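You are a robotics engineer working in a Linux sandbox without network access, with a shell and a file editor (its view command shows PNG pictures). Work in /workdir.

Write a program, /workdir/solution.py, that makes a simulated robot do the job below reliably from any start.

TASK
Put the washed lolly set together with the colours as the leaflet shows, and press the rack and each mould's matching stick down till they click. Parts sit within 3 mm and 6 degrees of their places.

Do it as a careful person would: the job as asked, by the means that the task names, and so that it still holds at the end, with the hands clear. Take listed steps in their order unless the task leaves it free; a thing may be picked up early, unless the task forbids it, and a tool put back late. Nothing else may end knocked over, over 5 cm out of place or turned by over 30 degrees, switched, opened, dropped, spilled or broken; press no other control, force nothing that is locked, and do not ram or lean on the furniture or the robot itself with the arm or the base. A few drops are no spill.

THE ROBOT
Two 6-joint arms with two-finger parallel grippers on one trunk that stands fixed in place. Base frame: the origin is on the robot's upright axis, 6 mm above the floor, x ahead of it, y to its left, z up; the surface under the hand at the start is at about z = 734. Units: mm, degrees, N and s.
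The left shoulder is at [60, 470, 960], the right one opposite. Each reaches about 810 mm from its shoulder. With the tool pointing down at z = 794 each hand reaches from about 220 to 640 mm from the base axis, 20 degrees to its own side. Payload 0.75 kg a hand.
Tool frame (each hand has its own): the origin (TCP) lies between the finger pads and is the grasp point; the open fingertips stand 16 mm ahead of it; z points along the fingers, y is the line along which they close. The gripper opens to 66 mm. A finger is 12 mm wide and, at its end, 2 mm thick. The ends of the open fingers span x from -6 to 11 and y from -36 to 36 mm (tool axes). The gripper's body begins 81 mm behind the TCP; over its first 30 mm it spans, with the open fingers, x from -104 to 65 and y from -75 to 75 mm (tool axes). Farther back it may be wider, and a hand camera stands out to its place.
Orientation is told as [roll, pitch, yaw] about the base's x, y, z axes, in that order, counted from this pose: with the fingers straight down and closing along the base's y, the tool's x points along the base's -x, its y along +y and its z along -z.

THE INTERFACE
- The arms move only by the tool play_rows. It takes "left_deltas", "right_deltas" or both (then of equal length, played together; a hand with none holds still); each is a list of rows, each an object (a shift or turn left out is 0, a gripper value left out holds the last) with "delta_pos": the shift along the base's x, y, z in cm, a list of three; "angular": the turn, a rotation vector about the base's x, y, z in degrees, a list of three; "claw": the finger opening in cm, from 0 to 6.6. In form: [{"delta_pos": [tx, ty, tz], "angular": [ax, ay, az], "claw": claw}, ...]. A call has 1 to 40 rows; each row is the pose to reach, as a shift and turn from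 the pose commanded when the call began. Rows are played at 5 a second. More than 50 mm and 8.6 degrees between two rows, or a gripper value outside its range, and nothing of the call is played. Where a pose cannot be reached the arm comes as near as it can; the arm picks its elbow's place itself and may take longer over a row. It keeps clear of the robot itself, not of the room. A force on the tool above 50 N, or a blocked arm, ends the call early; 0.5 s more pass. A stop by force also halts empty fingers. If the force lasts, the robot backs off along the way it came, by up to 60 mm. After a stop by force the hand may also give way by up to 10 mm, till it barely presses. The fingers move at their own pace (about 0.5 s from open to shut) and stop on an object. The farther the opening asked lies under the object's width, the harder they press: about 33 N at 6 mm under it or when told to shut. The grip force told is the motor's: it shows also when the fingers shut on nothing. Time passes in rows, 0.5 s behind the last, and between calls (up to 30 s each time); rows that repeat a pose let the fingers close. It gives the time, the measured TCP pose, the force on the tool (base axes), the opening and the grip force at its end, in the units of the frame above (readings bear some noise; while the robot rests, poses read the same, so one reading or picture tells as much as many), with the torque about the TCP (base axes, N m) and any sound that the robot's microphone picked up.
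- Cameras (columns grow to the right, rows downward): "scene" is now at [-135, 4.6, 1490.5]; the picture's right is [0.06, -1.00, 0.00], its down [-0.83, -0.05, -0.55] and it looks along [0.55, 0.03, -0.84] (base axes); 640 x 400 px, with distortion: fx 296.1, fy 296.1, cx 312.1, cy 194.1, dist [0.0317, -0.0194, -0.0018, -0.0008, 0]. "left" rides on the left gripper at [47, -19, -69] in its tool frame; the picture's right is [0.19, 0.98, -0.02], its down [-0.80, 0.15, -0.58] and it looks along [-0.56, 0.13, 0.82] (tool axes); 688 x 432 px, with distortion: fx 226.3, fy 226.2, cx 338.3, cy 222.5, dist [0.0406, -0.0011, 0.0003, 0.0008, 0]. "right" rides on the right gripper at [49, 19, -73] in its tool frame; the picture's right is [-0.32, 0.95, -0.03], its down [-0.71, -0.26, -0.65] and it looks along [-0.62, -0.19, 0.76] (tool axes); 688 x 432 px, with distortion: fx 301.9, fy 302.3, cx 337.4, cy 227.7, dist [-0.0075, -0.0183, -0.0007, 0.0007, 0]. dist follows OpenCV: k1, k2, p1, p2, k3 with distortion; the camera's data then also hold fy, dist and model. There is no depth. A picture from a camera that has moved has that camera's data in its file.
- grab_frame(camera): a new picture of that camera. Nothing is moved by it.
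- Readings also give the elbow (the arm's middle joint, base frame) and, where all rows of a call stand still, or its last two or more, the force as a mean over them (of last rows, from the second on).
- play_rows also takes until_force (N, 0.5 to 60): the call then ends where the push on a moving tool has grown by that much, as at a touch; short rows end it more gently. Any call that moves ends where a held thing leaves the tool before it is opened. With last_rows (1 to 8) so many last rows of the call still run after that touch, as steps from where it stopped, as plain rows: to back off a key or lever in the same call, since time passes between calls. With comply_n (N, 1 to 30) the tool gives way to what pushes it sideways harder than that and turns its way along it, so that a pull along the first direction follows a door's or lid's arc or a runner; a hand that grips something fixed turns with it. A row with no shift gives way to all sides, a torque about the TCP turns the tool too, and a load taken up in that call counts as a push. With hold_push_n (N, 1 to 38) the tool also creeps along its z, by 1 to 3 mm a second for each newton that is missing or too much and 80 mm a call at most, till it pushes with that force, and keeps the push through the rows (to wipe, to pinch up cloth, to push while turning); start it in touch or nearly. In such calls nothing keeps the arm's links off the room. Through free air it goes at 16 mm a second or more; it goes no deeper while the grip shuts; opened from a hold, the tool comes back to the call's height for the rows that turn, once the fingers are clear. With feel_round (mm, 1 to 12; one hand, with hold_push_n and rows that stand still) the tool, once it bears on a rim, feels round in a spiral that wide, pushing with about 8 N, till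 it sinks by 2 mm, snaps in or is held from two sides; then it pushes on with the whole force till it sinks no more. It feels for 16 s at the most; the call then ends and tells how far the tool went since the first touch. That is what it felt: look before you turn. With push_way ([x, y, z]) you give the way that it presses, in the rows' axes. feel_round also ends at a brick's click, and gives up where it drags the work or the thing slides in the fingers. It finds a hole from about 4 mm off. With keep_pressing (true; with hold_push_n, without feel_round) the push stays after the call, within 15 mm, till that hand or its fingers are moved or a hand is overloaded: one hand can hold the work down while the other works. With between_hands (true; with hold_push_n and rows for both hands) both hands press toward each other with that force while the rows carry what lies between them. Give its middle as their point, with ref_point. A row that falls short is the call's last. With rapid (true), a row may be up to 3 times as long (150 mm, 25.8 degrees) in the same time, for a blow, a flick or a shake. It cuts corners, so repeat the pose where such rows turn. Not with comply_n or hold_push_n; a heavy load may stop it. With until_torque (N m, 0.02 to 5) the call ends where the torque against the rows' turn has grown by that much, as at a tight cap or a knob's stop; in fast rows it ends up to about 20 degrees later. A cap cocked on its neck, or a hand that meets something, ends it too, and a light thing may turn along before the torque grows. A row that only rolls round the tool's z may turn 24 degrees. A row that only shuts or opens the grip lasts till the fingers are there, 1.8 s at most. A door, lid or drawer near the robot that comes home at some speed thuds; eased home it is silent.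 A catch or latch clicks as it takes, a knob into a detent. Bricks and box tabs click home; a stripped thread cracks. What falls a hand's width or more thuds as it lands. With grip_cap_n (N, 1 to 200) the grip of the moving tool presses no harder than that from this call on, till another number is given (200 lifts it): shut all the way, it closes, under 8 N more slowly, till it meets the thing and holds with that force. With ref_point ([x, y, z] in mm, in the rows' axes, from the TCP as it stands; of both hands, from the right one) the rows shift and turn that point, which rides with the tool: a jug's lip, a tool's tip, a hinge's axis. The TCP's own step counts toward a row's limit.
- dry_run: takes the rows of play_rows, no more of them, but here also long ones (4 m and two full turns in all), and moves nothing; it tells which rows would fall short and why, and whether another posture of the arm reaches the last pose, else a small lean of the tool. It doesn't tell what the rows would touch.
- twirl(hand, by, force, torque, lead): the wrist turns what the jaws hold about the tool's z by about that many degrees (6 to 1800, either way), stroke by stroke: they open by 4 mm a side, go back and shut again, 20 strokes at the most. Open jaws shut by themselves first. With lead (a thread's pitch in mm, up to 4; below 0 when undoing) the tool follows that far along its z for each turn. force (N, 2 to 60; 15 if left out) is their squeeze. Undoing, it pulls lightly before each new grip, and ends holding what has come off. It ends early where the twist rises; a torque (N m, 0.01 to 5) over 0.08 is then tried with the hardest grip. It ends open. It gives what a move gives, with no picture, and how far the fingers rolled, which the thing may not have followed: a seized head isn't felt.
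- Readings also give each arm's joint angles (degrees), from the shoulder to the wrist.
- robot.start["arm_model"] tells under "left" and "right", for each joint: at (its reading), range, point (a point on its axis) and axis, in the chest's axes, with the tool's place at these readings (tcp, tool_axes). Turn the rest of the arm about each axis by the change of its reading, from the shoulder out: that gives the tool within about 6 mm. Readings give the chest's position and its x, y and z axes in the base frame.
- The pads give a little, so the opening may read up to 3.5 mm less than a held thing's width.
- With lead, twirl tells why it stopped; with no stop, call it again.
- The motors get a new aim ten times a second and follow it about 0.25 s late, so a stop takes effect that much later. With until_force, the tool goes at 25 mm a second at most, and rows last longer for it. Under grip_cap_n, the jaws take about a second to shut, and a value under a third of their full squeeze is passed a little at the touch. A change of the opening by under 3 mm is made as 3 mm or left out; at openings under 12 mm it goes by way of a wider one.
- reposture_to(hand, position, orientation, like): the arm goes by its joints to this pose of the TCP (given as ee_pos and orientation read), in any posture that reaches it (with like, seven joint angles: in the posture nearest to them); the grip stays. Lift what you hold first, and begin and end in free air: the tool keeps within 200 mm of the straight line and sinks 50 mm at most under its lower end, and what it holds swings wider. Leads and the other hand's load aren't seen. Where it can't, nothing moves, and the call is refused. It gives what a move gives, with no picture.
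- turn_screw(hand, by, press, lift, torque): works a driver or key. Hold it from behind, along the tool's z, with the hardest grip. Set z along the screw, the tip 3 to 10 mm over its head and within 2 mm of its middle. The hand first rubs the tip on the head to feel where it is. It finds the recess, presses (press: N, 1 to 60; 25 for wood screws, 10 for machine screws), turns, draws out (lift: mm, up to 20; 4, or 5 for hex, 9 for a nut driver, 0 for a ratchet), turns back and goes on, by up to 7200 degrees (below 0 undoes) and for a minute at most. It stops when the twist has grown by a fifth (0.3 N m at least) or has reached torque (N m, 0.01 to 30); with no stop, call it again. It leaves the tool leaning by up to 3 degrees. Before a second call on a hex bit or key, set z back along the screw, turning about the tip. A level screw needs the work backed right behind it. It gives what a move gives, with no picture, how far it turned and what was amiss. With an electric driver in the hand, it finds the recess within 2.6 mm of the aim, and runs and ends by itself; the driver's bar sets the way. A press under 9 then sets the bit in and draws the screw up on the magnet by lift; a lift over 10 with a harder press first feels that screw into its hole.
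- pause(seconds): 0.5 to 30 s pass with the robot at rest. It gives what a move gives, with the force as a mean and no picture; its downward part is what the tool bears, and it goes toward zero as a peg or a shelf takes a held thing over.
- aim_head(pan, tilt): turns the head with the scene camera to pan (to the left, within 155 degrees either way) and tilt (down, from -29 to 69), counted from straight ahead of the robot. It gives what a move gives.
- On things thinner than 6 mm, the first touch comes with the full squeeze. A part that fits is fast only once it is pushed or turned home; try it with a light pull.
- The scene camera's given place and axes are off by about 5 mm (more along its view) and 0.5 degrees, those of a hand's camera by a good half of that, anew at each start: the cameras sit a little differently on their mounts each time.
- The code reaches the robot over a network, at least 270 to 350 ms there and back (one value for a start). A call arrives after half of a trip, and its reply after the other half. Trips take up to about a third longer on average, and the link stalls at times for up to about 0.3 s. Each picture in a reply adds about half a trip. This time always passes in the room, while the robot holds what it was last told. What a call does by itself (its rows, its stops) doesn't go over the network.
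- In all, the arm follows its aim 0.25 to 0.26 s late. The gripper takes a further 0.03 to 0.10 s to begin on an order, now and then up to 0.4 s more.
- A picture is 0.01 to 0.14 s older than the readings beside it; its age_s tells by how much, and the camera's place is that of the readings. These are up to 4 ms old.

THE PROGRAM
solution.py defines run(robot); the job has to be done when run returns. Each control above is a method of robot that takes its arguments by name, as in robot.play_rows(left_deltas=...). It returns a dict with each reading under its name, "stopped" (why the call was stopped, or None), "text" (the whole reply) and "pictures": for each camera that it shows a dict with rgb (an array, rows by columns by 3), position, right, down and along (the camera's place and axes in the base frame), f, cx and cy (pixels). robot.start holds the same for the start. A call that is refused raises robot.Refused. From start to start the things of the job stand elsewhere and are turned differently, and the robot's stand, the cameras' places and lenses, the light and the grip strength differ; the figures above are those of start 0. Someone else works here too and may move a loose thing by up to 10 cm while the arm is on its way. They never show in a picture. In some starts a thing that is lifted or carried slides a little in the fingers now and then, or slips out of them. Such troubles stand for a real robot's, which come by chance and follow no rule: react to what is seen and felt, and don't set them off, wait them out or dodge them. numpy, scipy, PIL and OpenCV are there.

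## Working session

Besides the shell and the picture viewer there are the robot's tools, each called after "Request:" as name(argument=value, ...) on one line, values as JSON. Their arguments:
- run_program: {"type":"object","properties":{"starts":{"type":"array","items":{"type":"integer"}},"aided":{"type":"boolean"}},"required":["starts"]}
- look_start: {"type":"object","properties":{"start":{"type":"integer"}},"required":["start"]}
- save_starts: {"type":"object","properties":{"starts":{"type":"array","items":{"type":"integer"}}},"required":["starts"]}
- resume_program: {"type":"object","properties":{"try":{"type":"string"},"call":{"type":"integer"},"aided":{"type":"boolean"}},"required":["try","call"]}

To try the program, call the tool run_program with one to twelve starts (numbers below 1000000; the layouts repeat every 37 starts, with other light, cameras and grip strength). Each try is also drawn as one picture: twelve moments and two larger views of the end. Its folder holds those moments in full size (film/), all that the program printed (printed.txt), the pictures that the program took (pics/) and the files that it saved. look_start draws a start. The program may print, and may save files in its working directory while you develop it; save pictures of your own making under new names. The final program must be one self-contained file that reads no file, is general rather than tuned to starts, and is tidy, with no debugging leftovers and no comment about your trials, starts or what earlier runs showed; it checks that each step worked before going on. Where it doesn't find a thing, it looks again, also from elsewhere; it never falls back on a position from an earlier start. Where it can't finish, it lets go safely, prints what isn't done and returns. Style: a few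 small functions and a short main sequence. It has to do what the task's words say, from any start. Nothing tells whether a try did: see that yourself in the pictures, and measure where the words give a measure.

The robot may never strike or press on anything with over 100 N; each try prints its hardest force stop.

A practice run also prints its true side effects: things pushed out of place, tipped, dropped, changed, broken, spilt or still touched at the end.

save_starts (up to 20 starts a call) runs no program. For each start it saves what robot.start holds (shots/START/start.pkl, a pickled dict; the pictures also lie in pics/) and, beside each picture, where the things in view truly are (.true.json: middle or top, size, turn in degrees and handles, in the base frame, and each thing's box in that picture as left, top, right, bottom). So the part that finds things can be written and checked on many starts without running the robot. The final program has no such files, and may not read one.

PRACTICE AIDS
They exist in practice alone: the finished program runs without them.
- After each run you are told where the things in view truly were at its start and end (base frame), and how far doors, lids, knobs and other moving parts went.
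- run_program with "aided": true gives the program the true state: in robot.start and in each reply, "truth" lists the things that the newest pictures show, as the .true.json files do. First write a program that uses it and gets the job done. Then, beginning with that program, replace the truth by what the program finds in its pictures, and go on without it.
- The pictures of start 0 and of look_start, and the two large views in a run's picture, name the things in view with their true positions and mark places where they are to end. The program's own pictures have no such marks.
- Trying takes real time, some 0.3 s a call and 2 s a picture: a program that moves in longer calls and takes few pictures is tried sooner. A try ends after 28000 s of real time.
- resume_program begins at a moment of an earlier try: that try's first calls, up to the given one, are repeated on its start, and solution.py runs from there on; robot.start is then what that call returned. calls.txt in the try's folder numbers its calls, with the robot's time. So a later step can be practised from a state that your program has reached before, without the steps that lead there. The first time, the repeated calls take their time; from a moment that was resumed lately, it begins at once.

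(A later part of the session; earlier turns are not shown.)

```bash
cd /workdir && wc -l src/*.py dev.py && cat src/a_geometry.py src/b_shapes.py
```

```text
   78 src/a_geometry.py
  109 src/b_shapes.py
  324 src/c_vision.py
   87 src/d_kin.py
  167 src/e_arm.py
  219 src/f_bench.py
  152 src/g_find.py
  219 src/h_grasp.py
  218 src/i_build.py
   67 src/z_main.py
   42 dev.py
 1682 total
"""Puts the lolly set together: rack onto the stand, moulds into the rack, sticks into the moulds."""
import copy
import itertools
from collections import Counter

import cv2
import numpy as np
from numpy.linalg import inv, norm
from scipy import ndimage
from scipy.optimize import least_squares, linear_sum_assignment
from scipy.spatial import ConvexHull, cKDTree
from scipy.spatial.distance import cdist
from scipy.spatial.transform import Rotation

# ---------------------------------------------------------------- geometry (mm and degrees)

X, Y, Z = np.eye(3)


def unit(v):
    return v / (norm(v, axis=-1, keepdims=True) + 1e-12)


def shift(x=0, y=0, z=0):
    pose = np.eye(4)
    pose[:3, 3] = x, y, z
    return pose


def turn(axis, angle):
    return twist(np.multiply.outer(angle, np.r_[0, 0, 0, axis]))


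def twist(step):
    """Pose for a shift and a rotation vector, or a stack of poses for many."""
    step = np.asarray(step, float)
    pose = np.zeros(step.shape[:-1] + (4, 4))
    pose[..., :3, :3] = Rotation.from_rotvec(step[..., 3:], degrees=True).as_matrix()
    pose[..., :3, 3], pose[..., 3, 3] = step[..., :3], 1
    return pose


def untwist(pose):
    return np.r_[pose[:3, 3], Rotation.from_matrix(pose[:3, :3]).as_rotvec(degrees=True)]


def apart(a, b):
    """Distance and angle between two poses."""
    step = untwist(inv(a) @ b)
    return norm(step[:3]), norm(step[3:])


def frame(origin, z_axis, x_hint):
    z_axis = unit(np.asarray(z_axis, float))
    y_axis = unit(np.cross(z_axis, x_hint))
    pose = shift(*origin)
    pose[:3, :3] = np.c_[np.cross(y_axis, z_axis), y_axis, z_axis]
    return pose


def moved(pose, points):
    """The points carried by a pose, or by each of a stack of poses."""
    origin = pose[:3, 3] if pose.ndim == 2 else pose[..., None, :3, 3]
    return points @ np.swapaxes(pose[..., :3, :3], -1, -2) + origin


def combined(*stacks):
    """All products of one pose from each stack."""
    poses = np.eye(4)[None]
    for stack in stacks:
        poses = (poses[:, None] @ np.reshape(stack, (1, -1, 4, 4))).reshape(-1, 4, 4)
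    return poses


def lattice(*axes):
    return np.stack(np.meshgrid(*axes, indexing="ij"), -1)


# ---------------------------------------------------------------- shapes of the parts


class Loft:
    """Solid or cavity through rings (z, half length, half width); power 2 is round, SQUARE has corners."""

    SQUARE = 60

    def __init__(self, rings, power=2, at=(0, 0), hollow=False):
        self.rings, self.power, self.at, self.hollow = np.array(rings, float), power, np.array(at, float), hollow

    def scaled(self, scale):
        return Loft(self.rings * scale, self.power, self.at * scale, self.hollow)

    def edges(self):
        """For each edge: its two ends and the normals of the two faces that meet there."""
        if self.power == self.SQUARE:
            outline = np.array([[1., 1], [-1, 1], [-1, -1], [1, -1]])
        else:
            angles = np.linspace(0, 2 * np.pi, 32 if self.rings[:, 1].max() > 8 else 16, endpoint=False)
            outline = np.c_[np.cos(angles), np.sin(angles)]
            outline /= norm(outline, self.power, axis=1, keepdims=True)
        start = np.array([np.c_[outline * (a, b) + self.at, np.full(len(outline), z)] for z, a, b in self.rings])
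        end = np.roll(start, -1, 1)
        sides = unit(np.cross(end[1:] - start[:-1], start[1:] - end[:-1])) * (-1 if self.hollow else 1)
        top = np.zeros_like(start[:1]) + Z
        faces = np.concatenate([-top, sides, top])
        around = np.stack([start, end, faces[:-1], faces[1:]], 2)
        along = np.stack([start[:-1], start[1:], sides, np.roll(sides, 1, 1)], 2)
        return np.concatenate([around, along]).reshape(-1, 4, 3)

    def holds(self, points, margin):
        z, a, b = self.rings.T
        x, y = np.abs(points[:, :2] - self.at).T
        inside = (points[:, 2] > z[0] - margin) & (points[:, 2] < z[-1] + margin)
        inside &= (x < a.max() + margin) & (y < b.max() + margin)
        height = points[inside, 2]
        x, y = x[inside] / (np.interp(height, z, a) + margin), y[inside] / (np.interp(height, z, b) + margin)
        inside[inside] = x ** self.power + y ** self.power < 1
        return inside


class Shape:
    """Lofts joined into one body, with points along its edges."""

    def __init__(self, lofts, scale=1.0, seen_above=-np.inf):
        self.lofts = [loft.scaled(scale) for loft in lofts]
        edges = np.concatenate([loft.edges() for loft in self.lofts])
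        counts = np.ceil(norm(edges[:, 1] - edges[:, 0], axis=1) / 3.1 / scale).astype(int)
        share = np.concatenate([(np.arange(n) + .5) / n for n in counts])[:, None]
        start, end, self.left_normals, self.right_normals = np.repeat(edges, counts, 0).transpose(1, 0, 2)
        self.points, self.tangents = start + share * (end - start), unit(end - start)
        self.wanted = self.points[:, 2] > seen_above * scale
        self.sharp = (self.left_normals * self.right_normals).sum(1) < .4
        self.outlines = {}
        outward = unit(self.left_normals + self.right_normals)
        spread = np.unique(np.round(self.points / 8), axis=0, return_index=True)[1]
        self.core, halo = (self.points - 1.5 * outward)[spread], (self.points + 6 * outward)[spread]
        self.halo = halo[~np.any([loft.holds(halo, 3) for loft in self.lofts], 0)]
        self.middle = self.points.mean(0)

    def holds(self, points, margin=0.0):
        inside = np.zeros(len(points), bool)
        for loft in self.lofts:
            if loft.hollow:
                inside[inside] = ~loft.holds(points[inside], -margin)
            else:
                inside |= loft.holds(points, margin)
        return inside

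    def hides(self, points, eye, margin=-.3, steps=np.arange(2, 140, 2)):
        """Which of the points have the body between them and the eye."""
        probes = (points[:, None] + unit(eye - points)[:, None] * steps[:, None]).reshape(-1, 3)
        hit = ((probes > self.points.min(0) - margin) & (probes < self.points.max(0) + margin)).all(1)
        hit[hit] = self.holds(probes[hit], margin)
        return hit.reshape(len(points), len(steps)).any(1)

    def outline(self, eye):
        """Edge points seen from the eye, their tangents, outward normals, and which border on the background."""
        key = tuple(np.round(unit(eye) * 40)) + (round(np.log(norm(eye)) * 10),)
        if key not in self.outlines:
            sight = unit(eye - self.points)
            left, right = (self.left_normals * sight).sum(1) > 0, (self.right_normals * sight).sum(1) > 0
            seen = np.flatnonzero(self.wanted & ((left ^ right) | (left & right & self.sharp)))
            seen = seen[~self.hides(self.points[seen], eye)]
            outward = unit(np.cross(self.tangents[seen], sight[seen]))
            outward *= np.sign((outward * (self.left_normals + self.right_normals)[seen]).sum(1))[:, None]
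            backed = self.hides(self.points[seen] + 1.2 * outward, eye, 0, np.arange(-80, 80, 2))
            self.outlines[key] = self.points[seen], self.tangents[seen], outward, (left ^ right)[seen] & ~backed
        return self.outlines[key]


CORNERS = list(itertools.product((-1, 1), (-1, 1)))
PEGS = [(96 * x, 50 * y) for x, y in CORNERS]
HOLES = [(x, y) for y in (30, -30) for x in (-60, 0, 60)]
RACK = ([Loft([(0, 108, 62), (5, 108, 62)], Loft.SQUARE)]
        + [Loft([(0, 21.7, 15.3), (5, 21.7, 15.3)], 3.66, at, hollow=True) for at in HOLES]
        + [Loft([(0, 4.4, 4.4), (5, 4.4, 4.4)], 2, at, hollow=True) for at in PEGS]
        + [Loft([(5, 3.5, 19.5), (26, 3.5, 19.5)], Loft.SQUARE, (x, 0)) for x in (-103, 103)])
STAND = ([Loft([(0, 111, 67.4), (14.4, 111, 67.4)], Loft.SQUARE),
          Loft([(5.3, 108.3, 64.7), (14.4, 108.3, 64.7)], Loft.SQUARE, hollow=True)]
         + [Loft([(5.3, 6.5, 6.5), (61.2, 6.5, 6.5)], 2, at) for at in PEGS]
         + [Loft([(61.2, 3.8, 3.8), (70.7, 3.8, 3.8)], 2, at) for at in PEGS])
MOULD = [Loft([(0, 17.2, 11.3), (56.7, 20.9, 14.1)], 3.7), Loft([(56.7, 23.4, 17), (69.7, 23.4, 17)], 3.7),
         Loft([(0, 14, 8), (69.7, 19.4, 13)], 3.7, hollow=True)]
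STICK = [Loft([(-51.7, 2.9, 2.9), (-50.2, 3.9, 3.9), (-5.9, 3.9, 3.9)]),
         Loft([(-5.9, 16.4, 10.4), (-3.4, 18.3, 11.9), (0, 18.3, 11.9)], 3.6),
         Loft([(0, 23.8, 17.5), (4, 23.8, 17.5)], 3.6),
         Loft([(4, 9, 5.9), (22, 11.7, 5.9), (30, 11.9, 6), (35.8, 9, 4.5)], 3.7)]
```

```bash
cd /workdir && cat src/c_vision.py
```

```text
# ---------------------------------------------------------------- pictures and fitting shapes to them

# hue, its spread, and the saturations at which a pixel begins to count and counts fully
COLOURS = {"red": (1, 14, .3, .6), "orange": (23, 11, .4, .7), "yellow": (46, 13, .35, .65),
           "green": (120, 24, .25, .45), "blue": (220, 16, .3, .55), "purple": (272, 26, .2, .4)}


def hue_gap(hue, colour):
    """Difference from a colour's hue, in its spreads."""
    return ((hue - colour[0] + 180) % 360 - 180) / colour[1]


def sample(image, pixels):
    count = pixels[..., 0].size
    rows = np.zeros((count // 500 + 1, 500, 2), np.float32)
    rows.reshape(-1, 2)[:count] = np.clip(pixels, -99, 9999).reshape(-1, 2)
    values = cv2.remap(image, rows, None, cv2.INTER_LINEAR).reshape((-1,) + image.shape[2:])
    return values[:count].reshape(pixels.shape[:-1] + image.shape[2:])


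def blur(image, sigma):
    return cv2.GaussianBlur(image, (0, 0), sigma)


class View:
    """An undistorted picture with its camera's pose; `free` tells for each pixel how deep the sight is open."""

    def __init__(self, picture, balance=1):
        self.lens = np.array([[picture["f"], 0, picture["cx"] - .5], [0, picture["fy"], picture["cy"] - .5], [0, 0, 1]])
        size = picture["rgb"].shape[1::-1]
        maps = cv2.initUndistortRectifyMap(self.lens, np.array(picture["dist"]), None, self.lens, size, cv2.CV_32FC1)
        self.image = blur(cv2.remap(picture["rgb"], *maps, cv2.INTER_CUBIC).astype(np.float32), .6)
        inside = np.pad(np.full(np.subtract(size[::-1], 6), 3000, np.uint16), 3)
        self.free = np.minimum(inside, cv2.remap(inside, *maps, cv2.INTER_NEAREST))
        self.pose = frame(picture["position"], picture["along"], picture["right"])
        self.balance, self.tints = balance, {}

    def depths(self, points):
        return (points - self.pose[:3, 3]) @ self.pose[:3, 2]

    def pixels(self, points):
        seen = moved(inv(self.pose), points) @ self.lens.T
        return np.where(seen[..., 2:] > 1, seen[..., :2] / np.maximum(seen[..., 2:], 1), -99)

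    def shows(self, points):
        return sample(self.free, self.pixels(points)) > np.abs(self.depths(points))

    def behind(self, bodies):
        """The same view with the sight barred by these convex bodies, each given by points."""
        view = copy.copy(self)
        view.free = self.free.copy()
        bodies = [body[self.depths(body) > 8] for body in bodies]
        for body in sorted(filter(len, bodies), key=lambda body: -self.depths(body).min()):
            hull, depth = cv2.convexHull(np.int32(self.pixels(body).round())), int(self.depths(body).min())
            cv2.polylines(cv2.fillConvexPoly(view.free, hull, depth), [hull], True, depth, 5)
        view.free = np.minimum(view.free, self.free)
        return view

    def tint(self, colour):
        """Saturation of each pixel, in percent, as far as it has this colour's hue."""
        if colour not in self.tints:
            h, s, v = cv2.split(cv2.cvtColor(self.image * self.balance, cv2.COLOR_RGB2HSV))
            off = np.square(hue_gap(h, colour))
            self.tints[colour] = np.uint8(100 * s * np.exp(-off * off) * np.clip((s * v - 4) / 8, 0, 1))
        return self.tints[colour]

    def likeness(self, colour, pixels):
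        """How much these pixels look like a part of this colour, from 0 to 1."""
        pale, vivid = colour[2:]
        return np.clip((sample(self.tint(colour), pixels) / np.float32(100) - pale) / (vivid - pale), 0, 1)


def find_edges(view, shape, pose, reach, colour=None):
    """Matches the shape's edges with the picture's; gives points, pixels, normals and weights (0: not found)."""
    points, tangents, outward, free = shape.outline(moved(inv(pose), view.pose[:3, 3]))
    at, shown = view.pixels(moved(pose, points)), view.shows(moved(pose, points))
    if shown.sum() < 5:
        return points[:0], at[:0], at[:0], np.zeros(0), np.zeros(0)
    points, at, free = points[shown], at[shown], free[shown]
    along = unit(view.pixels(moved(pose, points + .1 * tangents[shown])) - at)
    across = along[:, ::-1] * (1, -1)
    across *= np.sign((across * (view.pixels(moved(pose, points + .1 * outward[shown])) - at)).sum(1))[:, None]
    steps = np.arange(-round(5 * reach) - 3, round(5 * reach) + 4) / 2
    lines = at[:, None] + across[:, None] * steps[:, None]
    profile = sum(sample(view.image, lines + side * along[:, None]) for side in (-1, 0, 1)) / 3
    slope = norm(np.gradient(profile, .5, axis=1), axis=2)
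    peak = np.pad((slope[:, 1:-1] >= slope[:, 2:]) & (slope[:, 1:-1] > slope[:, :-2]), ((0, 0), (1, 1)))
    merit = peak * slope ** 2 / (slope ** 2 + 60)
    if colour:
        inner, outer = (sample(view.tint(colour), lines + side * across[:, None]) / 100 for side in (-1.5, 1.5))
        merit = merit * (np.maximum(inner, outer * ~free[:, None]) > .7 * colour[2])
        merit *= np.where(free[:, None], np.clip(5 * (inner - outer), .3 * (reach < 2), 1), .5 if reach < 2 else .3)
    rows, best = np.arange(len(at)), (merit * np.exp(-(steps / reach) ** 2 / 2)).argmax(1).clip(1, len(steps) - 2)
    before, here, after = (slope[rows, best + k] for k in (-1, 0, 1))
    offset = steps[best] + np.clip((before - after) / np.minimum(before - 2 * here + after, -1e-3), -1, 1) / 4
    return points, at + across * offset[:, None], across, merit[rows, best], np.where(free | (not colour), 1, .3)


def misfit(view, pose, edges):
    points, found, across = edges[:3]
    return ((view.pixels(moved(pose, points)) - found) * across).sum(1)


# how far a fit may shift and turn a pose along and about its axes
FREE = np.array([12., 12, 12, 12, 12, 12])
FLAT = np.array([12, 12, 1e-3, 1e-3, 1e-3, 12])
NUDGES = np.vstack([np.zeros(6), np.eye(6) / 100])


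def fit(views, shape, pose, colour=None, reaches=(5, 3, 2, 1.4, 1, 1), freedom=FREE, axes=None):
    """Draws the pose onto the pictures' edges; also gives the share of the visible edges that then match."""
    axes = pose @ shift(*shape.middle) if axes is None else axes
    offset, change = inv(axes) @ pose, np.zeros(6)
    for reach in reaches:
        matches = [(view, find_edges(view, shape, pose, reach, colour)) for view in views]
        weight, due = np.hstack([[[], []]] + [edges[3:] for _, edges in matches])
        if weight.sum() < 10:
            return pose, 0.0
        errors = np.array([np.concatenate([misfit(view, nudged, edges) for view, edges in matches])
                           for nudged in axes @ twist(change + NUDGES) @ offset])
        slopes, step, stiffness = (errors[1:] - errors[0]) * 100, np.zeros(6), np.diag((3 * reach / freedom) ** 2)
        for _ in range(5):
            left = errors[0] + step @ slopes
            pull = slopes * weight / (1 + (left / (.5 * reach)) ** 2)
            step = -np.linalg.solve(pull @ slopes.T + stiffness, pull @ errors[0] + stiffness @ change)
        change += step
        pose = axes @ twist(change) @ offset
    return pose, np.average((np.abs(left) < 1.2 * reach) & (weight > .12), weights=due)


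def best_views(views, points, count, colour=None):
    """The views that show most of these points, and of the colour at them, from nearest and from different sides."""
    rays, chosen = np.array([view.pose[:3, 3] for view in views]) - points.mean(0), []
    worth = np.array([view.shows(points).mean() ** 2 for view in views]) / norm(rays, axis=1) ** 1.5
    if colour:
        worth *= [np.mean(view.likeness(colour, view.pixels(points)) > .1) for view in views]
    while len(chosen) < count and worth.max() > 0:
        best = worth.argmax()
        chosen.append(views[best])
        worth *= 1 - .8 * np.exp(-(norm(unit(rays) - unit(rays[best]), axis=1) / .4) ** 2)
        worth[best] = 0
    return chosen


def colour_volume(views, colour, cells):
    """For each cell of space: how well the views that show it, the near ones above all, agree on this colour."""
    total, weights, count = np.zeros((3,) + cells.shape[:-1], np.float32)
    for view in views:
        pixels, rays = view.pixels(cells), cells - view.pose[:3, 3]
        shown = sample(view.free, pixels) > np.abs(rays @ view.pose[:3, 2])
        weight = shown / (np.einsum("...i,...i", rays, rays) / 200 ** 2 + .5)
        total += weight * np.log(view.likeness(colour, pixels) + .08)
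        weights += weight
        count += shown
    return np.exp(total / (weights + 1e-9)) * (count >= min(2, len(views)))


def peaks(values, spacing, count):
    """Indexes of the highest local maxima."""
    where = np.argwhere((values == ndimage.maximum_filter(values, spacing)) & (values > 0))
    return [tuple(index) for index in where[np.argsort(-values[tuple(where.T)])[:count]]]


def attitudes():
    """Turns spread over all the ways that a part with a half-turn symmetry can lie."""
    return np.array([turn(Z, heading) @ turn(X, tilt) @ turn(Z, roll)
                     for tilt in np.linspace(0, 180, 14)
                     for heading in np.linspace(0, 360, max(1, round(26 * np.sin(np.radians(tilt)))), endpoint=False)
                     for roll in np.arange(0, 180, 30)])


ATTITUDES = attitudes()


def pose_guesses(views, shape, colour, centre, count, cell=3.0, half=30):
    """Poses near the centre that fill the shape with its colour and leave the space around it free."""
    axis = np.arange(-half, half + 1)
    volume = colour_volume(views, colour, centre + cell * lattice(axis, axis, axis))
    volume = np.uint8(200 * ndimage.gaussian_filter(volume, .7)).ravel()
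    strides = len(axis) ** np.array([2, 1, 0])
    shifts = lattice(*[np.arange(-6, 7, 2)] * 3).reshape(-1, 3)
    shifts = shifts[norm(shifts, axis=1) < 6.5]

    def filling(points):
        cells = np.rint((points - shape.middle) @ ATTITUDES[:, :3, :3].transpose(0, 2, 1) / cell).astype(int) @ strides
        return np.array([volume[cells + start].mean(1) for start in (shifts + half) @ strides])

    score = filling(shape.core) - .7 * filling(shape.halo)
    guesses = []
    for i in np.argsort(-score.max(0)):
        pose = shift(*centre + cell * shifts[score[:, i].argmax()]) @ ATTITUDES[i] @ shift(*-shape.middle)
        if all(pose[:3, 2] @ other[:3, 2] < .9 or abs(pose[:3, 0] @ other[:3, 0]) < .7 for other in guesses):
            guesses.append(pose)
            yield pose
        if len(guesses) == count:
            return


NEARBY = lattice(*[np.arange(-16, 17, 8)] * 3).reshape(-1, 3)


def find_near(views, shape, colour, centre, likely):
    """Pose and match of a coloured part that lies in any way about this place; the likely poses are tried first."""
    best = shift(*centre), 0.0
    for guess in itertools.chain(likely, pose_guesses(views, shape, colour, centre, 7)):
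        best = max(best, fit(views, shape, guess, colour, (5, 4, 3, 2, 1.4, 1)), key=lambda found: found[1])
        if best[1] > .75:
            break
    return fit(views, shape, best[0], colour, (1.4, 1, 1))


def hue_at(views, points, colour):
    """The usual hue at these points, among the pixels that are roughly of this colour."""
    seen = [sample(view.image, view.pixels(points))[view.shows(points)] * view.balance for view in views]
    h, s, _ = cv2.cvtColor(np.concatenate(seen)[None], cv2.COLOR_RGB2HSV)[0].T
    gaps = hue_gap(h, colour)
    return colour[0] + colour[1] * float(np.median(np.r_[0, gaps[(np.abs(gaps) < 2.5) & (s > colour[2])]]))


def white_balance(views, points):
    """Gains of red, green and blue that make these points grey."""
    grey = np.median(np.concatenate([sample(view.image, view.pixels(points))[view.shows(points)] for view in views]), 0)
    return grey.mean() / grey


def colour_spots(views, colour, low, high, count, cell=6.0):
    """Places in a box where something of this colour and of about a part's size lies."""
    cells = lattice(*[np.arange(a, b, cell) for a, b in zip(low, high)])
    volume = ndimage.gaussian_filter(colour_volume(views, colour, cells) - .08, 11 / cell, mode="constant")
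    blobs = volume - ndimage.gaussian_filter(volume, (27 / cell, 27 / cell, 0)).clip(0)
    return [cells[index] for index in peaks(blobs - .03, 7, count)]


# the stretch of the table that is mapped: its corner, the size of a cell, and the number of cells along x and y
MAP_CORNER, MAP_CELL, MAP_SIZE = (180, -600), 3, (216, 400)


def from_above(view, image, level):
    """What an image of this view shows on the level plane at this height."""
    to = inv(view.pose)
    warp = view.lens @ np.c_[to[:3, :2] * MAP_CELL, moved(to, np.r_[MAP_CORNER, level])]
    return cv2.warpPerspective(image, warp, MAP_SIZE, flags=cv2.INTER_LINEAR | cv2.WARP_INVERSE_MAP)


def open_sight(view):
    return np.float32(cv2.erode(view.free, np.ones((11, 11))) > 2000)


def flat_guesses(views, shape, level, count):
    """Upright poses at which the shape's low edges run along edges of the pictures."""
    field = 0
    for view in views:
        dy, dx = np.gradient(blur(from_above(view, np.log(view.image + 12), level + 6), .7), axis=(0, 1))
        grain = ((dx + 1j * dy) ** 2).sum(2)
        field = field + grain / (np.abs(grain) + .002) * from_above(view, open_sight(view), level + 6)
    field = np.fft.fft2(ndimage.gaussian_filter(field, 1))
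    low = shape.wanted & (shape.points[:, 2] < 17) & (np.abs(shape.tangents[:, 2]) < .1)
    turns, scores = turn(Z, np.arange(0, 180, 3)), []
    for pose in turns:
        stamp = np.zeros_like(field)
        columns, rows, _ = np.rint(moved(pose, shape.points[low]) / MAP_CELL).astype(int).T
        np.add.at(stamp, (rows, columns), -(moved(pose, shape.tangents[low]) @ (1, 1j, 0)) ** 2)
        scores.append(np.fft.ifft2(field * np.fft.fft2(stamp).conj()).real)
    best = np.argmax(scores, 0)
    return [shift(*MAP_CORNER, level) @ shift(MAP_CELL * column, MAP_CELL * row) @ turns[best[row, column]]
            for row, column in peaks(np.max(scores, 0), 11, count)]


def find_flat(views, shape, level, freedom=FLAT):
    """Pose and match of the rack or the stand where it lies flat at this height."""
    fits = [fit(best_views(views, moved(guess, shape.core), 6), shape, guess, freedom=freedom)
            for guess in flat_guesses(views, shape, level, 4)]
    return max(fits, key=lambda found: found[1])


def texture(view):
    """Features of each pixel that change little with the camera and its exposure, weighted by the sight's steepness."""
    r, g, b = cv2.split(np.log(view.image + 12))
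    image = np.dstack([(r + g + b) / 5, (r - b) * .7, (g - (r + b) / 2) * .8])
    edge = np.sqrt(sum((slope ** 2).sum(2) for slope in np.gradient(blur(image, .8), axis=(0, 1))))
    edge /= blur(edge, 3) + .006
    band = blur(image, 1.3) - blur(image, 3)
    band /= np.sqrt(blur((band ** 2).sum(2), 3) + .012 ** 2)[..., None]
    features = band[..., 0], band[..., 1] - .6 * band[..., 2], 1.5 * (blur(edge, .8) - blur(edge, 3)), 1 + 0 * edge
    rows, columns = np.indices(edge.shape)
    rays = unit(np.dstack([columns, rows, 1 + 0 * rows]) @ inv(view.lens).T) @ view.pose[:3, :3].T
    return np.dstack(features) * np.float32(open_sight(view) * rays[..., 2] ** 2)[..., None]


def agreement_at(views, textures, level):
    """For each cell of a level plane: how alike it looks in the views, and in how many it is seen."""
    total, squares = np.zeros((2,) + MAP_SIZE[::-1] + (4,), np.float32)
    for view, features in zip(views, textures):
        if view.pose[2, 3] > level + 25:
            seen = from_above(view, features, level)
            total += seen
            cv2.accumulateSquare(seen, squares)
    pairs = total ** 2 - squares
    return pairs @ np.float32([1, 1, 1, 0]) / (pairs[..., 3] + 6), total[..., 3].copy()


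def relief(views, table):
    """Points in space on whose look the views agree: the edges and marks of all that stands on the table."""
    textures, levels = [texture(view) for view in views], np.arange(table - 9, table + 250, MAP_CELL)
    agreement, count = np.stack([agreement_at(views, textures, level) for level in levels], 1)
    agreement = ndimage.gaussian_filter(agreement, (.6, 1.2, 1.2))
    best = (agreement == ndimage.maximum_filter(agreement, (7, 1, 1))) & (agreement > .22)
    best &= agreement > .75 * ndimage.maximum_filter(agreement, (15, 5, 5))
    points = np.argwhere(best)[:, ::-1] * MAP_CELL + np.r_[MAP_CORNER, levels[0]]
    return points[unrivalled(views, points, agreement[best] * np.sqrt(count[best]))]


def unrivalled(views, points, strength):
    """Which points are seen often, and mostly with no far stronger one on the same line of sight."""
    beaten, seen = np.zeros((2, len(points)))
    for view in views:
        shown, strongest = view.shows(points), np.zeros(view.free.shape, np.float32)
        columns, rows = view.pixels(points[shown]).round().astype(int).T
        np.maximum.at(strongest, (rows, columns), strength[shown])
        beaten[shown] += strength[shown] < .7 * cv2.dilate(strongest, np.ones((5, 5)))[rows, columns]
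        seen += shown
    return (beaten < .4 * seen) & (seen >= 4)
```

```bash
cd /workdir && cat src/d_kin.py src/e_arm.py
```

```text
# ---------------------------------------------------------------- arm kinematics

UPPER_ARM, FOREARM, HAND_LENGTH = (59.55, 0, 300), 300, 199.8
JOINT_LOW = np.array([-60, -70, 22, -165, 12, -170])
JOINT_HIGH = np.array([100, 68.5, 150, 165, 121, 170])


def shoulder(side):
    """Side is 1 for the left arm and -1 for the right one."""
    return np.array([60., 470 * side, 960])


def links(side, joints):
    """Poses of the elbow, the wrist and the tool for one set of joint angles or a stack of them."""
    q = np.moveaxis(np.asarray(joints, float), -1, 0)
    elbow = shift(*shoulder(side)) @ turn(Z, -side * q[0]) @ turn(Y, q[1]) @ shift(*UPPER_ARM) @ turn(Y, q[2])
    wrist = elbow @ shift(z=FOREARM) @ turn(Z, -side * q[3]) @ turn(Y, q[4])
    return elbow, wrist, wrist @ turn(Z, -side * q[5]) @ shift(z=HAND_LENGTH)


def tool_pose(side, joints):
    return links(side, joints)[2]


def joint_angles(side, pose):
    """Joint angles for one tool pose or a stack of them; NaN where the arm is too short."""
    wrist = pose[..., :3, 3] - HAND_LENGTH * pose[..., :3, 2] - shoulder(side)
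    upper, span, crook = norm(UPPER_ARM), norm(wrist, axis=-1), np.arctan2(UPPER_ARM[0], UPPER_ARM[2])
    x, y, z = np.moveaxis(wrist, -1, 0)
    at_shoulder = np.arccos(np.clip((upper ** 2 + span ** 2 - FOREARM ** 2) / (2 * upper * span), -1, 1))
    at_elbow = np.arccos(np.clip((upper ** 2 + FOREARM ** 2 - span ** 2) / (2 * upper * FOREARM), -1, 1))
    pan, lift, bend = np.degrees([np.arctan2(y, x), np.arctan2(np.hypot(x, y), z) - at_shoulder - crook,
                                  np.pi - at_elbow + crook])
    rest = np.swapaxes(turn(Z, pan) @ turn(Y, lift + bend), -1, -2) @ pose
    roll, nod, spin = np.degrees([np.arctan2(rest[..., 1, 2], rest[..., 0, 2]), np.arccos(rest[..., 2, 2].clip(-1, 1)),
                                  np.arctan2(rest[..., 2, 1], -rest[..., 2, 0])])
    joints = np.stack([-side * pan, lift, bend, -side * roll, nod, -side * spin], -1)
    return np.where((span < upper + FOREARM)[..., None], joints, np.nan)


def leeway(joints):
    """How many degrees the joints keep from their limits; negative where the pose is out of reach."""
    return np.nan_to_num(np.minimum(joints - JOINT_LOW, JOINT_HIGH - joints).min(-1), nan=-99)


PAD, FINGERTIP = 3, 16  # x of the pads' middle and z of their ends, in the tool's frame
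# cuts across a finger: z, x from, x to, and its inner and outer side counted from the pad
FINGER = np.array([(16, -2, 8, 0, 2.5), (-22, -9.5, 16, 2, 17), (-42, -14, 24, 3, 21), (-52, -17, 31, 3, 25),
                   (-68, -16, 20, 3, 27)])
# balls (x, y, z, radius) that fill the hand behind its fingers
PALM = np.array([(4, y, -88, 25) for y in (-58, -29, 0, 29, 58)] + [(52, y, -83, 18) for y in (-18, 18)]
                + [(-92, y, -116, 29) for y in (-10, 10)]
                + [(-55, 0, -120, 26), (0, 0, -125, 42), (0, 0, -165, 38), (0, 0, -200, 42)], float)
BALL = unit(lattice(*[(-1, -.3, .3, 1)] * 3).reshape(-1, 3))


def finger_bodies(width):
    """Corners of the convex pieces of both fingers at this opening."""
    return np.array([[(x, side * (width / 2 + y), cut[0]) for cut in cuts for x in cut[1:3] for y in cut[3:]]
                     for cuts in zip(FINGER, FINGER[1:]) for side in (-1, 1)])


def hand_balls(width):
    """Balls that fill the whole hand at this opening, or at each of many."""
    balls = []
    for z in (14.5, 10, 4, -3, -12, -23, -37, -52):
        x0, x1, inner, outer = (np.interp(-z, -FINGER[:, 0], column) for column in FINGER.T[1:])
        radius = (outer - inner) / 2
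        balls += [(x, inner + radius, z, radius) for x in np.linspace(x0 + radius, x1 - radius, 3 if z > 0 else 2)]
    finger = balls + np.multiply.outer(width, [(0, .5, 0, 0)])
    return np.concatenate([finger, finger * (1, -1, 1, 1), PALM + 0 * finger[..., :1, :]], -2)


def moved_balls(pose, balls):
    centres = moved(pose, balls[..., :3])
    return np.concatenate([centres, balls[..., 3:] + 0 * centres[..., :1]], -1)


def gap_between(balls, others):
    """Least gap between one set of balls, or each of many sets, and another set."""
    gaps = cdist(balls[..., :3].reshape(-1, 3), others[:, :3]) - others[:, 3]
    return (gaps.min(1).reshape(balls.shape[:-1]) - balls[..., 3]).min(-1)


# ---------------------------------------------------------------- moving an arm


class Mishap(Exception):
    """A step did not work out."""


def eased(rows):
    return (1 - np.cos(np.arange(1, rows + 1) / rows * np.pi)) / 2


def between(start, end, shares):
    """Poses at these shares of the straight way from one pose to another."""
    return start @ twist(np.outer(shares, untwist(inv(start) @ end)))


class Arm:
    """One arm. Its readings are off by constant errors, and its joints trail their aim by the friction's play."""

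    STIFFNESS = np.array([2500, 4800, 4200, 1000, 1500, 500])  # N mm for a degree of each joint

    def __init__(self, robot, name):
        self.robot, self.name, self.side = robot, name, 1 if name == "left" else -1
        self.errors = np.zeros((3, 6))  # of the joints, of the camera's mount, of the arm's foot
        self.trail, self.falling = np.zeros(6), np.zeros(6, bool)
        self.other = self.load = self.hold = self.grasp = None  # hold is the pose of the load in the tool's frame
        self.clicks, self.balance = 0, 1
        self.note(robot.start)
        self.mount = inv(self.read) @ View(robot.start["pictures"][name]).pose
        self.sight = frame(self.mount[:3, 3], (12, 0, FINGERTIP) - self.mount[:3, 3], X)  # past the open fingers
        self.rest = frame((310, 470 * self.side, 1060), -Z, -X)
        self.aim, self.claw = self.read, 66

    def note(self, reply):
        self.read = shift(*reply[self.name + "_ee_pos"])
        self.read[:3, :3] = Rotation.from_euler("xyz", reply[self.name + "_orientation"], True).as_matrix() * (-1, 1, -1)
        self.width, self.force = reply[self.name + "_gripper_width"], np.array(reply[self.name + "_contact_force"])
        self.joints = joint_angles(self.side, self.read)
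        self.clicks += "snap" in reply.get("text", "")
        if self.load:
            self.load.pose = self.pose @ self.hold

    def foot(self):
        return shift(*shoulder(self.side)) @ twist(self.errors[2]) @ shift(*-shoulder(self.side))

    def joints_for(self, pose):
        return joint_angles(self.side, inv(self.foot()) @ pose) - self.errors[0]

    def pose_for(self, joints):
        return self.foot() @ tool_pose(self.side, joints + self.errors[0])

    def eye_for(self, joints):
        return self.pose_for(joints) @ self.mount @ twist(self.errors[1])

    @property
    def pose(self):
        return self.pose_for(self.joints)

    def balls(self, joints=None, width=None):
        """Balls that fill the arm as it stands, or at other joint angles and openings."""
        joints = self.joints if joints is None else joints
        elbow, _, tool = (self.foot() @ link for link in links(self.side, joints + self.errors[0]))
        forearm = moved_balls(elbow, np.array([(0, 0, z, 38.) for z in range(0, FOREARM, 45)]))
        upper_arm = forearm[..., :1, :] + np.c_[.2:1:.2] * (np.r_[shoulder(self.side), 55] - forearm[..., :1, :])
        hand = moved_balls(tool, hand_balls(max(self.width, self.claw) if width is None else width))
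        return np.concatenate([hand, forearm, upper_arm], -2)

    def bodies(self):
        return [ball[:3] + ball[3] * BALL for ball in self.balls()]

    def look(self):
        return self.aligned(self.picture())

    def picture(self):
        view = View(self.robot.grab_frame(camera=self.name)["pictures"][self.name])
        view.joints, view.width = joint_angles(self.side, view.pose @ inv(self.mount)), self.width
        return view.behind(self.other.bodies())

    def aligned(self, view):
        """A picture of this hand with the camera's true pose and the fingers masked."""
        view.pose, view.balance = self.eye_for(view.joints), self.balance
        return view.behind(moved(self.pose_for(view.joints), finger_bodies(view.width)))

    def play(self, aims):
        """Commands these poses, with more between them where a row would be too long."""
        counts = [int(np.divide(apart(*pair), (46, 8)).max()) + 1 for pair in zip([self.aim, *aims], aims)]
        aims = np.concatenate([between(start, end, np.arange(1, count + 1) / count)
                               for start, end, count in zip([self.aim, *aims], aims, counts)])
        for part in np.array_split(aims, (len(aims) + 39) // 40):
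            rows = [{"delta_pos": list((aim - self.aim)[:3, 3] / 10), "angular": list(untwist(aim @ inv(self.aim))[3:]),
                     "claw": min(self.claw, 66) / 10} for aim in part]
            reply = self.robot.play_rows(**{self.name + "_deltas": rows})
            self.note(reply)
            self.aim = part[-1]
            if reply["stopped"] or "out of reach" in reply["text"]:
                self.aim = self.read
                raise Mishap(f"the {self.name} arm stopped: {reply['stopped'] or 'out of reach'}")
            if self.load and self.width < 2.5:
                raise Mishap(f"the {self.load.name} has slipped out")

    def slack(self, joints):
        """How far each joint's aim has to turn back before the joint follows."""
        reach = norm((links(self.side, joints)[1][:3, 3] - shoulder(self.side))[:2])
        return np.array([.22, .0046 * reach, .85, .2, .4, .15])

    def follow(self, path, touching=False):
        """Moves through these joint angles, aiming beyond them by what each joint trails."""
        if np.isnan(path).any():
            raise Mishap(f"the {self.name} arm is too short")
        aims, last = [], self.joints
        for joints in path:
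            going = np.abs(joints - last) > .03
            self.falling, last = np.where(going, joints < last, self.falling), np.where(going, joints, last)
            aims.append(joints - self.trail - self.falling * self.slack(joints))
        self.play(tool_pose(self.side, aims + aims[-1:]))
        if not touching:
            self.trail += self.joints - path[-1]

    def swing(self, route, pace=1.0, touching=False):
        """Moves along a route of joint angles at a steady pace of the tool."""
        poses = tool_pose(self.side, route)
        rows = np.cumsum([0] + [np.divide(apart(*pair), (26, 4.6)).max() + 1e-3 for pair in zip(poses, poses[1:])])
        steps = rows[-1] * eased(int(rows[-1] / pace) + 2)
        self.follow(np.array([np.interp(steps, rows, angles) for angles in route.T]).T, touching)

    def slide(self, goal, pace=12, touching=False):
        """Moves the tool straight to a pose, by about `pace` mm a row."""
        rows = int(np.multiply(apart(self.pose, goal), (1, 4)).max() / pace) + 1
        self.follow(self.joints_for(between(self.pose, goal, eased(rows))), touching)

    def settle(self, goal, within, point=np.eye(4)):
        """Nudges the joints until a point that rides with the tool is at its goal; shuns turning stiff joints back."""
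        def error(joints):
            pose = self.pose_for(joints) @ point
            return np.r_[(pose - goal)[:3, 3], untwist(pose @ inv(goal))[3:]] / within

        trail = self.trail.copy()
        for _ in range(8):
            joints, miss = self.joints, error(self.joints)
            if apart(self.pose_for(joints + self.trail - trail), self.pose)[0] > 14:
                self.trail = trail
                raise Mishap(f"something is in the {self.name} hand's way")
            if norm(miss) < 1:
                return
            slopes = np.array([error(joints + nudge) - miss for nudge in NUDGES[1:]]) * 100
            cost = np.full(6, .5)
            for _ in range(3):
                step = -np.linalg.solve(slopes @ slopes.T + np.diag(cost), slopes @ miss)
                cost[((step < 0) != self.falling) & (np.abs(step) < .2 * self.slack(joints))] = 1e4
            self.follow([joints + .85 * step])

    def press(self, forces):
        """Presses straight down, harder and harder until a click, and eases off; tells whether it clicked."""
        start, clicks = self.aim, self.clicks
        lever = (tool_pose(self.side, self.joints + NUDGES[1:]) - self.read)[:, 2, 3] / np.radians(.01)
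        for force in forces:
            self.play([tool_pose(self.side, joint_angles(self.side, start) - lever * force / self.STIFFNESS)] * 2)
            if self.clicks > clicks:
                break
        self.play([start])
        return self.clicks > clicks

    def grip(self, claw):
        self.claw = claw
        self.play([self.aim] * 2)


# ---------------------------------------------------------------- what stands on the table, and ways around it
```

```bash
cd /workdir && cat src/f_bench.py
```

```text
class Part:
    """A piece of the set; `colour` is a tuple like those in COLOURS, and `match` tells how surely it was seen."""

    def __init__(self, kind, pose, colour=None, match=1.0):
        self.kind, self.shape, self.name = kind, kind.shape, kind.name
        self.pose, self.colour, self.match = pose, colour, match
        self.base = self.seat = None  # the part that it belongs on, and its pose in that part's frame
        self.placed, self.tried = False, []

    def homes(self):
        return self.base.pose @ self.seat @ turn(Z, [0, 180])

    def points(self):
        return moved(self.pose, self.shape.points)

    def middle(self):
        return moved(self.pose, self.shape.middle)


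class Bench:
    """The arms, the parts of the set, the table's height, and points on everything else that stands there."""

    DECK = np.array([200, 900, 833])  # upper front corner of the robot's own body

    def __init__(self, robot):
        self.robot, self.arms = robot, (Arm(robot, "left"), Arm(robot, "right"))
        self.arms[0].other, self.arms[1].other = self.arms[::-1]
        self.table, self.scale, self.balance, self.parts = 738, 1.0, 1, []
        unseen = lattice(np.arange(240, 700, 15), np.arange(-700, 700, 15), np.arange(110, 320, 15)).reshape(-1, 3)
        x, y, z = unseen.T  # until it has looked, the robot reckons with low things in front and tall ones behind
        self.clutter = cKDTree(unseen[(z < 120) | (x > 620 - .2 * np.abs(y))] + self.table * Z)

    def overview(self):
        view = View(self.robot.grab_frame(camera="scene")["pictures"]["scene"], self.balance)
        return view.behind(self.arms[0].bodies() + self.arms[1].bodies())

    def points(self, without=()):
        return np.vstack([np.zeros((0, 3))] + [part.points() for part in self.found(without)])

    def found(self, without=()):
        return [part for part in self.parts if part.pose is not None and part not in without]

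    def area(self, places):
        return area_of(self.spread)(places)

    def holder(self, part):
        return next((arm for arm in self.arms if arm.load is part), None)

    def update(self, part, pose):
        """Notes where a part has been seen; what is fixed to the rack goes with it."""
        part.pose, part.match = pose if part.pose is None else nearest_turn(pose, part.pose), 1.0
        if self.holder(part):
            self.holder(part).hold = inv(self.holder(part).pose) @ part.pose
        if part is self.rack and part.placed:
            self.stand.pose = part.pose @ inv(part.seat)
            for other in self.parts:
                if other.placed and other.base is part:
                    other.pose = other.homes()[0]

    def gaps(self, balls, without=()):
        """For each set of balls: its least gap to the table, the robot's body and the parts, and that to the clutter."""
        centres, radii = balls[..., :3], balls[..., 3]
        known = cKDTree(self.points(without)).query(centres, distance_upper_bound=80)[0]
        known = np.min([known, centres[..., 2] - self.table, norm((centres - self.DECK).clip(0), axis=-1) - 25], 0)
        return (known - radii).min(-1), (self.clutter.query(centres, distance_upper_bound=80)[0] - radii).min(-1)


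def route_gaps(bench, arm, route):
    """Least gap of the arm and its load to anything, at each step of a route."""
    balls = arm.balls(route)
    if arm.load:
        core = arm.load.shape.core
        balls = np.concatenate([balls, moved_balls(arm.pose_for(route) @ arm.hold, np.insert(core, 3, 2, 1))], 1)
    return np.min([*bench.gaps(balls, [arm.load]), gap_between(balls, arm.other.balls()) - 10], 0)


def clear_route(bench, arm, goal):
    """Joint angles on the way to the goal, raised in the middle as far as needed; None if that finds no way."""
    share = np.linspace(0, 1, 31)
    for lift in (0, 5, 10, 18, 28, 40):
        route = arm.joints + np.outer(eased(31), goal - arm.joints)
        route[0] = arm.joints
        route[:, 1] = np.maximum(route[:, 1] - lift * np.sin(np.pi * share), JOINT_LOW[1])
        gaps = route_gaps(bench, arm, route)
        if (gaps > np.min([15 + 0 * share, gaps[0] - 2 + 20 * share, gaps[-1] - 2 + 20 * share[::-1]], 0)).all():
            return route


def travel(bench, arm, pose):
    """Takes the tool through free air to a pose; the other arm makes way if it has to and is empty."""
    route = clear_route(bench, arm, arm.joints_for(pose))
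    if route is None or gap_between(arm.balls(route[-1]), arm.other.balls()) < 15:
        way = None if arm.other.load else clear_route(bench, arm.other, arm.other.joints_for(arm.other.rest))
        if way is not None:
            arm.other.swing(way)
            route = clear_route(bench, arm, arm.joints_for(pose))
    if route is None:
        raise Mishap(f"the {arm.name} arm finds no free way")
    arm.swing(route)


# ---------------------------------------------------------------- looking

SIGHTS = combined(turn(Z, np.arange(0, 360, 30)), turn(Y, [168, 152, 136, 120]), turn(Z, np.arange(0, 360, 30)))


def viewpoints(bench, arm, target, distance, sights=SIGHTS):
    """Joint angles in free air at which the camera sees the target beside its fingers, and the lines of sight."""
    poses = shift(*target) @ sights @ shift(z=-distance) @ inv(arm.sight)
    joints = arm.joints_for(poses)
    good = leeway(joints) > 6
    if good.any():
        balls = arm.balls(joints[good], 66)
        good[good] = (np.minimum(*bench.gaps(balls)) > 22) & (not arm.other.load or gap_between(balls, arm.other.balls()) > 30)
    return joints[good], sights[good, :3, 2]


def look_around(bench, arm, target, distance, count):
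    """Views of a place from different sides, as far as the arm finds any."""
    (joints, lines), views = viewpoints(bench, arm, target, distance), []
    arm.claw = 66
    if not arm.other.load and gap_between(np.array([[*target, distance]]), arm.other.balls()) < -60:
        travel(bench, arm.other, arm.other.rest)
    while len(joints) and len(views) < count:
        best = np.argmin(norm(joints - arm.joints, axis=1) + 150 * lines[:, 2])
        travel(bench, arm, arm.pose_for(joints[best]))
        views.append(arm.look())
        fresh = lines @ lines[best] < np.cos(np.radians(24))
        joints, lines = joints[fresh], lines[fresh]
    return views


def varied_pictures(bench, arm, target, count):
    """Pictures of a place in postures that differ much, taken in the order that turns the wrist least."""
    joints = viewpoints(bench, arm, target, 275)[0]
    joints = joints[(leeway(joints) > 12) & (np.abs(joints[:, 5] - 50) < 110) & (np.abs(joints[:, 3]) < 70)]
    spread, chosen = joints / joints.std(0), [0]
    while len(chosen) <= count:
        chosen.append(cdist(spread, spread[chosen[1:] or chosen]).min(1).argmax())
    for goal in sorted(joints[chosen[1:]], key=lambda angles: angles[5]):
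        travel(bench, arm, arm.pose_for(goal))
        yield arm.picture()


def survey_pictures(bench, arm, middle):
    """Pictures from a zigzag path over the table on this arm's side of the middle."""
    steps = np.arange(300, 730, 60)
    for i, x in enumerate([*steps, *steps[::-1]]):
        place = shift(x, middle + arm.side * ((330 if i < len(steps) else 140) + 55 * (-1) ** i), bench.table)
        heading = np.degrees(np.arctan2(*(place[:3, 3] - shoulder(arm.side))[1::-1]))
        sights = turn(Z, heading) @ turn(Y, np.arange(176, 125, -4)) @ turn(Z, .7 * heading)
        for joints in viewpoints(bench, arm, place[:3, 3], 330, sights)[0][:1]:
            travel(bench, arm, arm.pose_for(joints))
            yield arm.picture()


def rack_sightings(bench, arm, pictures, rack):
    """Joint angles, and the pose before the camera that a rack of the usual size would have, for each picture of it."""
    shape = Shape(RACK, seen_above=4)
    for view in map(arm.aligned, pictures):
        if view.shows(moved(rack, shape.core)).mean() > .7:
            guess, = flat_guesses([view], shape, bench.table, 1)
            pose, match = fit([view], shape, nearest_turn(guess, rack), None, (8, 5, 3, 2, 1.4, 1, 1), 3 * FREE)
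            if match > .8 and apart(pose, rack)[0] < 70:
                yield view.joints, inv(view.pose) @ pose


def nearest_turn(pose, other):
    """The pose or its half turn, whichever lies nearer to the other; all parts look the same both ways."""
    return pose if pose[:3, 0] @ other[:3, 0] > 0 else pose @ turn(Z, 180)


def calibrate(bench, sightings, rack):
    """Finds the arms' errors, the set's scale and the rack's pose that make all sightings of the rack agree."""
    usual = np.tile([1, 1, 1, 3, 2, 3, 2, 2, 4, .2, .2, .2, 2.5, 2.5, .5, .3, .3, .01], 2)

    def misses(values):
        pose, misses = rack @ shift(*values[:3]) @ turn(Z, values[3]), []
        for arm, errors, seen in zip(bench.arms, values[5:].reshape(2, 3, 6), sightings):
            arm.errors, (joints, poses) = errors, map(np.array, zip(*seen))
            poses[:, :3, 3] *= 1 + values[4] / 100
            misses += [untwist(miss) * (5, 5, 5, 20, 20, 20) for miss in inv(pose) @ arm.eye_for(joints) @ poses]
        return np.ravel(misses)

    values = least_squares(lambda values: np.r_[misses(values), values[5:] / usual], np.zeros(41), loss="soft_l1",
                           f_scale=3).x
    print('CAL', [len(s) for s in sightings], misses(values).reshape(-1, 6).std(0), values[:5])  # dev
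    if misses(values).std() > 4:
        raise Mishap("the pictures of the rack don't agree")
    bench.scale, bench.table = 1 + values[4] / 100, rack[2, 3] + values[2]
    return rack @ shift(*values[:3]) @ turn(Z, values[3])


def take_bearings(bench):
    """Calibrates both arms on the rack; gives views of the whole table."""
    for arm in bench.arms:
        travel(bench, arm, arm.rest)
    view = bench.overview()
    rack, match = find_flat([view], Shape(RACK, seen_above=4), bench.table, FLAT + (20, 20, 60, 0, 0, 0))
    if match < .85:
        raise Mishap("the rack is not in sight")
    ray = (rack - view.pose)[:3, 3]
    rack[:3, 3] += ray * (bench.table - rack[2, 3]) / ray[2]
    pictures, sightings = [], []
    bench.middle = rack[1, 3]
    for arm in bench.arms:
        pictures.append([*survey_pictures(bench, arm, bench.middle), *varied_pictures(bench, arm, rack[:3, 3], 8)])
        sightings.append(list(rack_sightings(bench, arm, pictures[-1], rack)))
        travel(bench, arm, arm.rest)
    if min(map(len, sightings)) < 6:
        raise Mishap("the hands' cameras don't make out the rack")
    rack = calibrate(bench, sightings, rack)
    plate = moved(rack, lattice(range(-80, 81, 10), (-54, -6, 6, 54), [5]).reshape(-1, 3) * bench.scale)
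    bench.balance = white_balance([view], plate)
    for arm, views in zip(bench.arms, pictures):
        arm.balance = white_balance(map(arm.aligned, views), plate)
    return rack, [arm.aligned(view) for arm, views in zip(bench.arms, pictures) for view in views]
```

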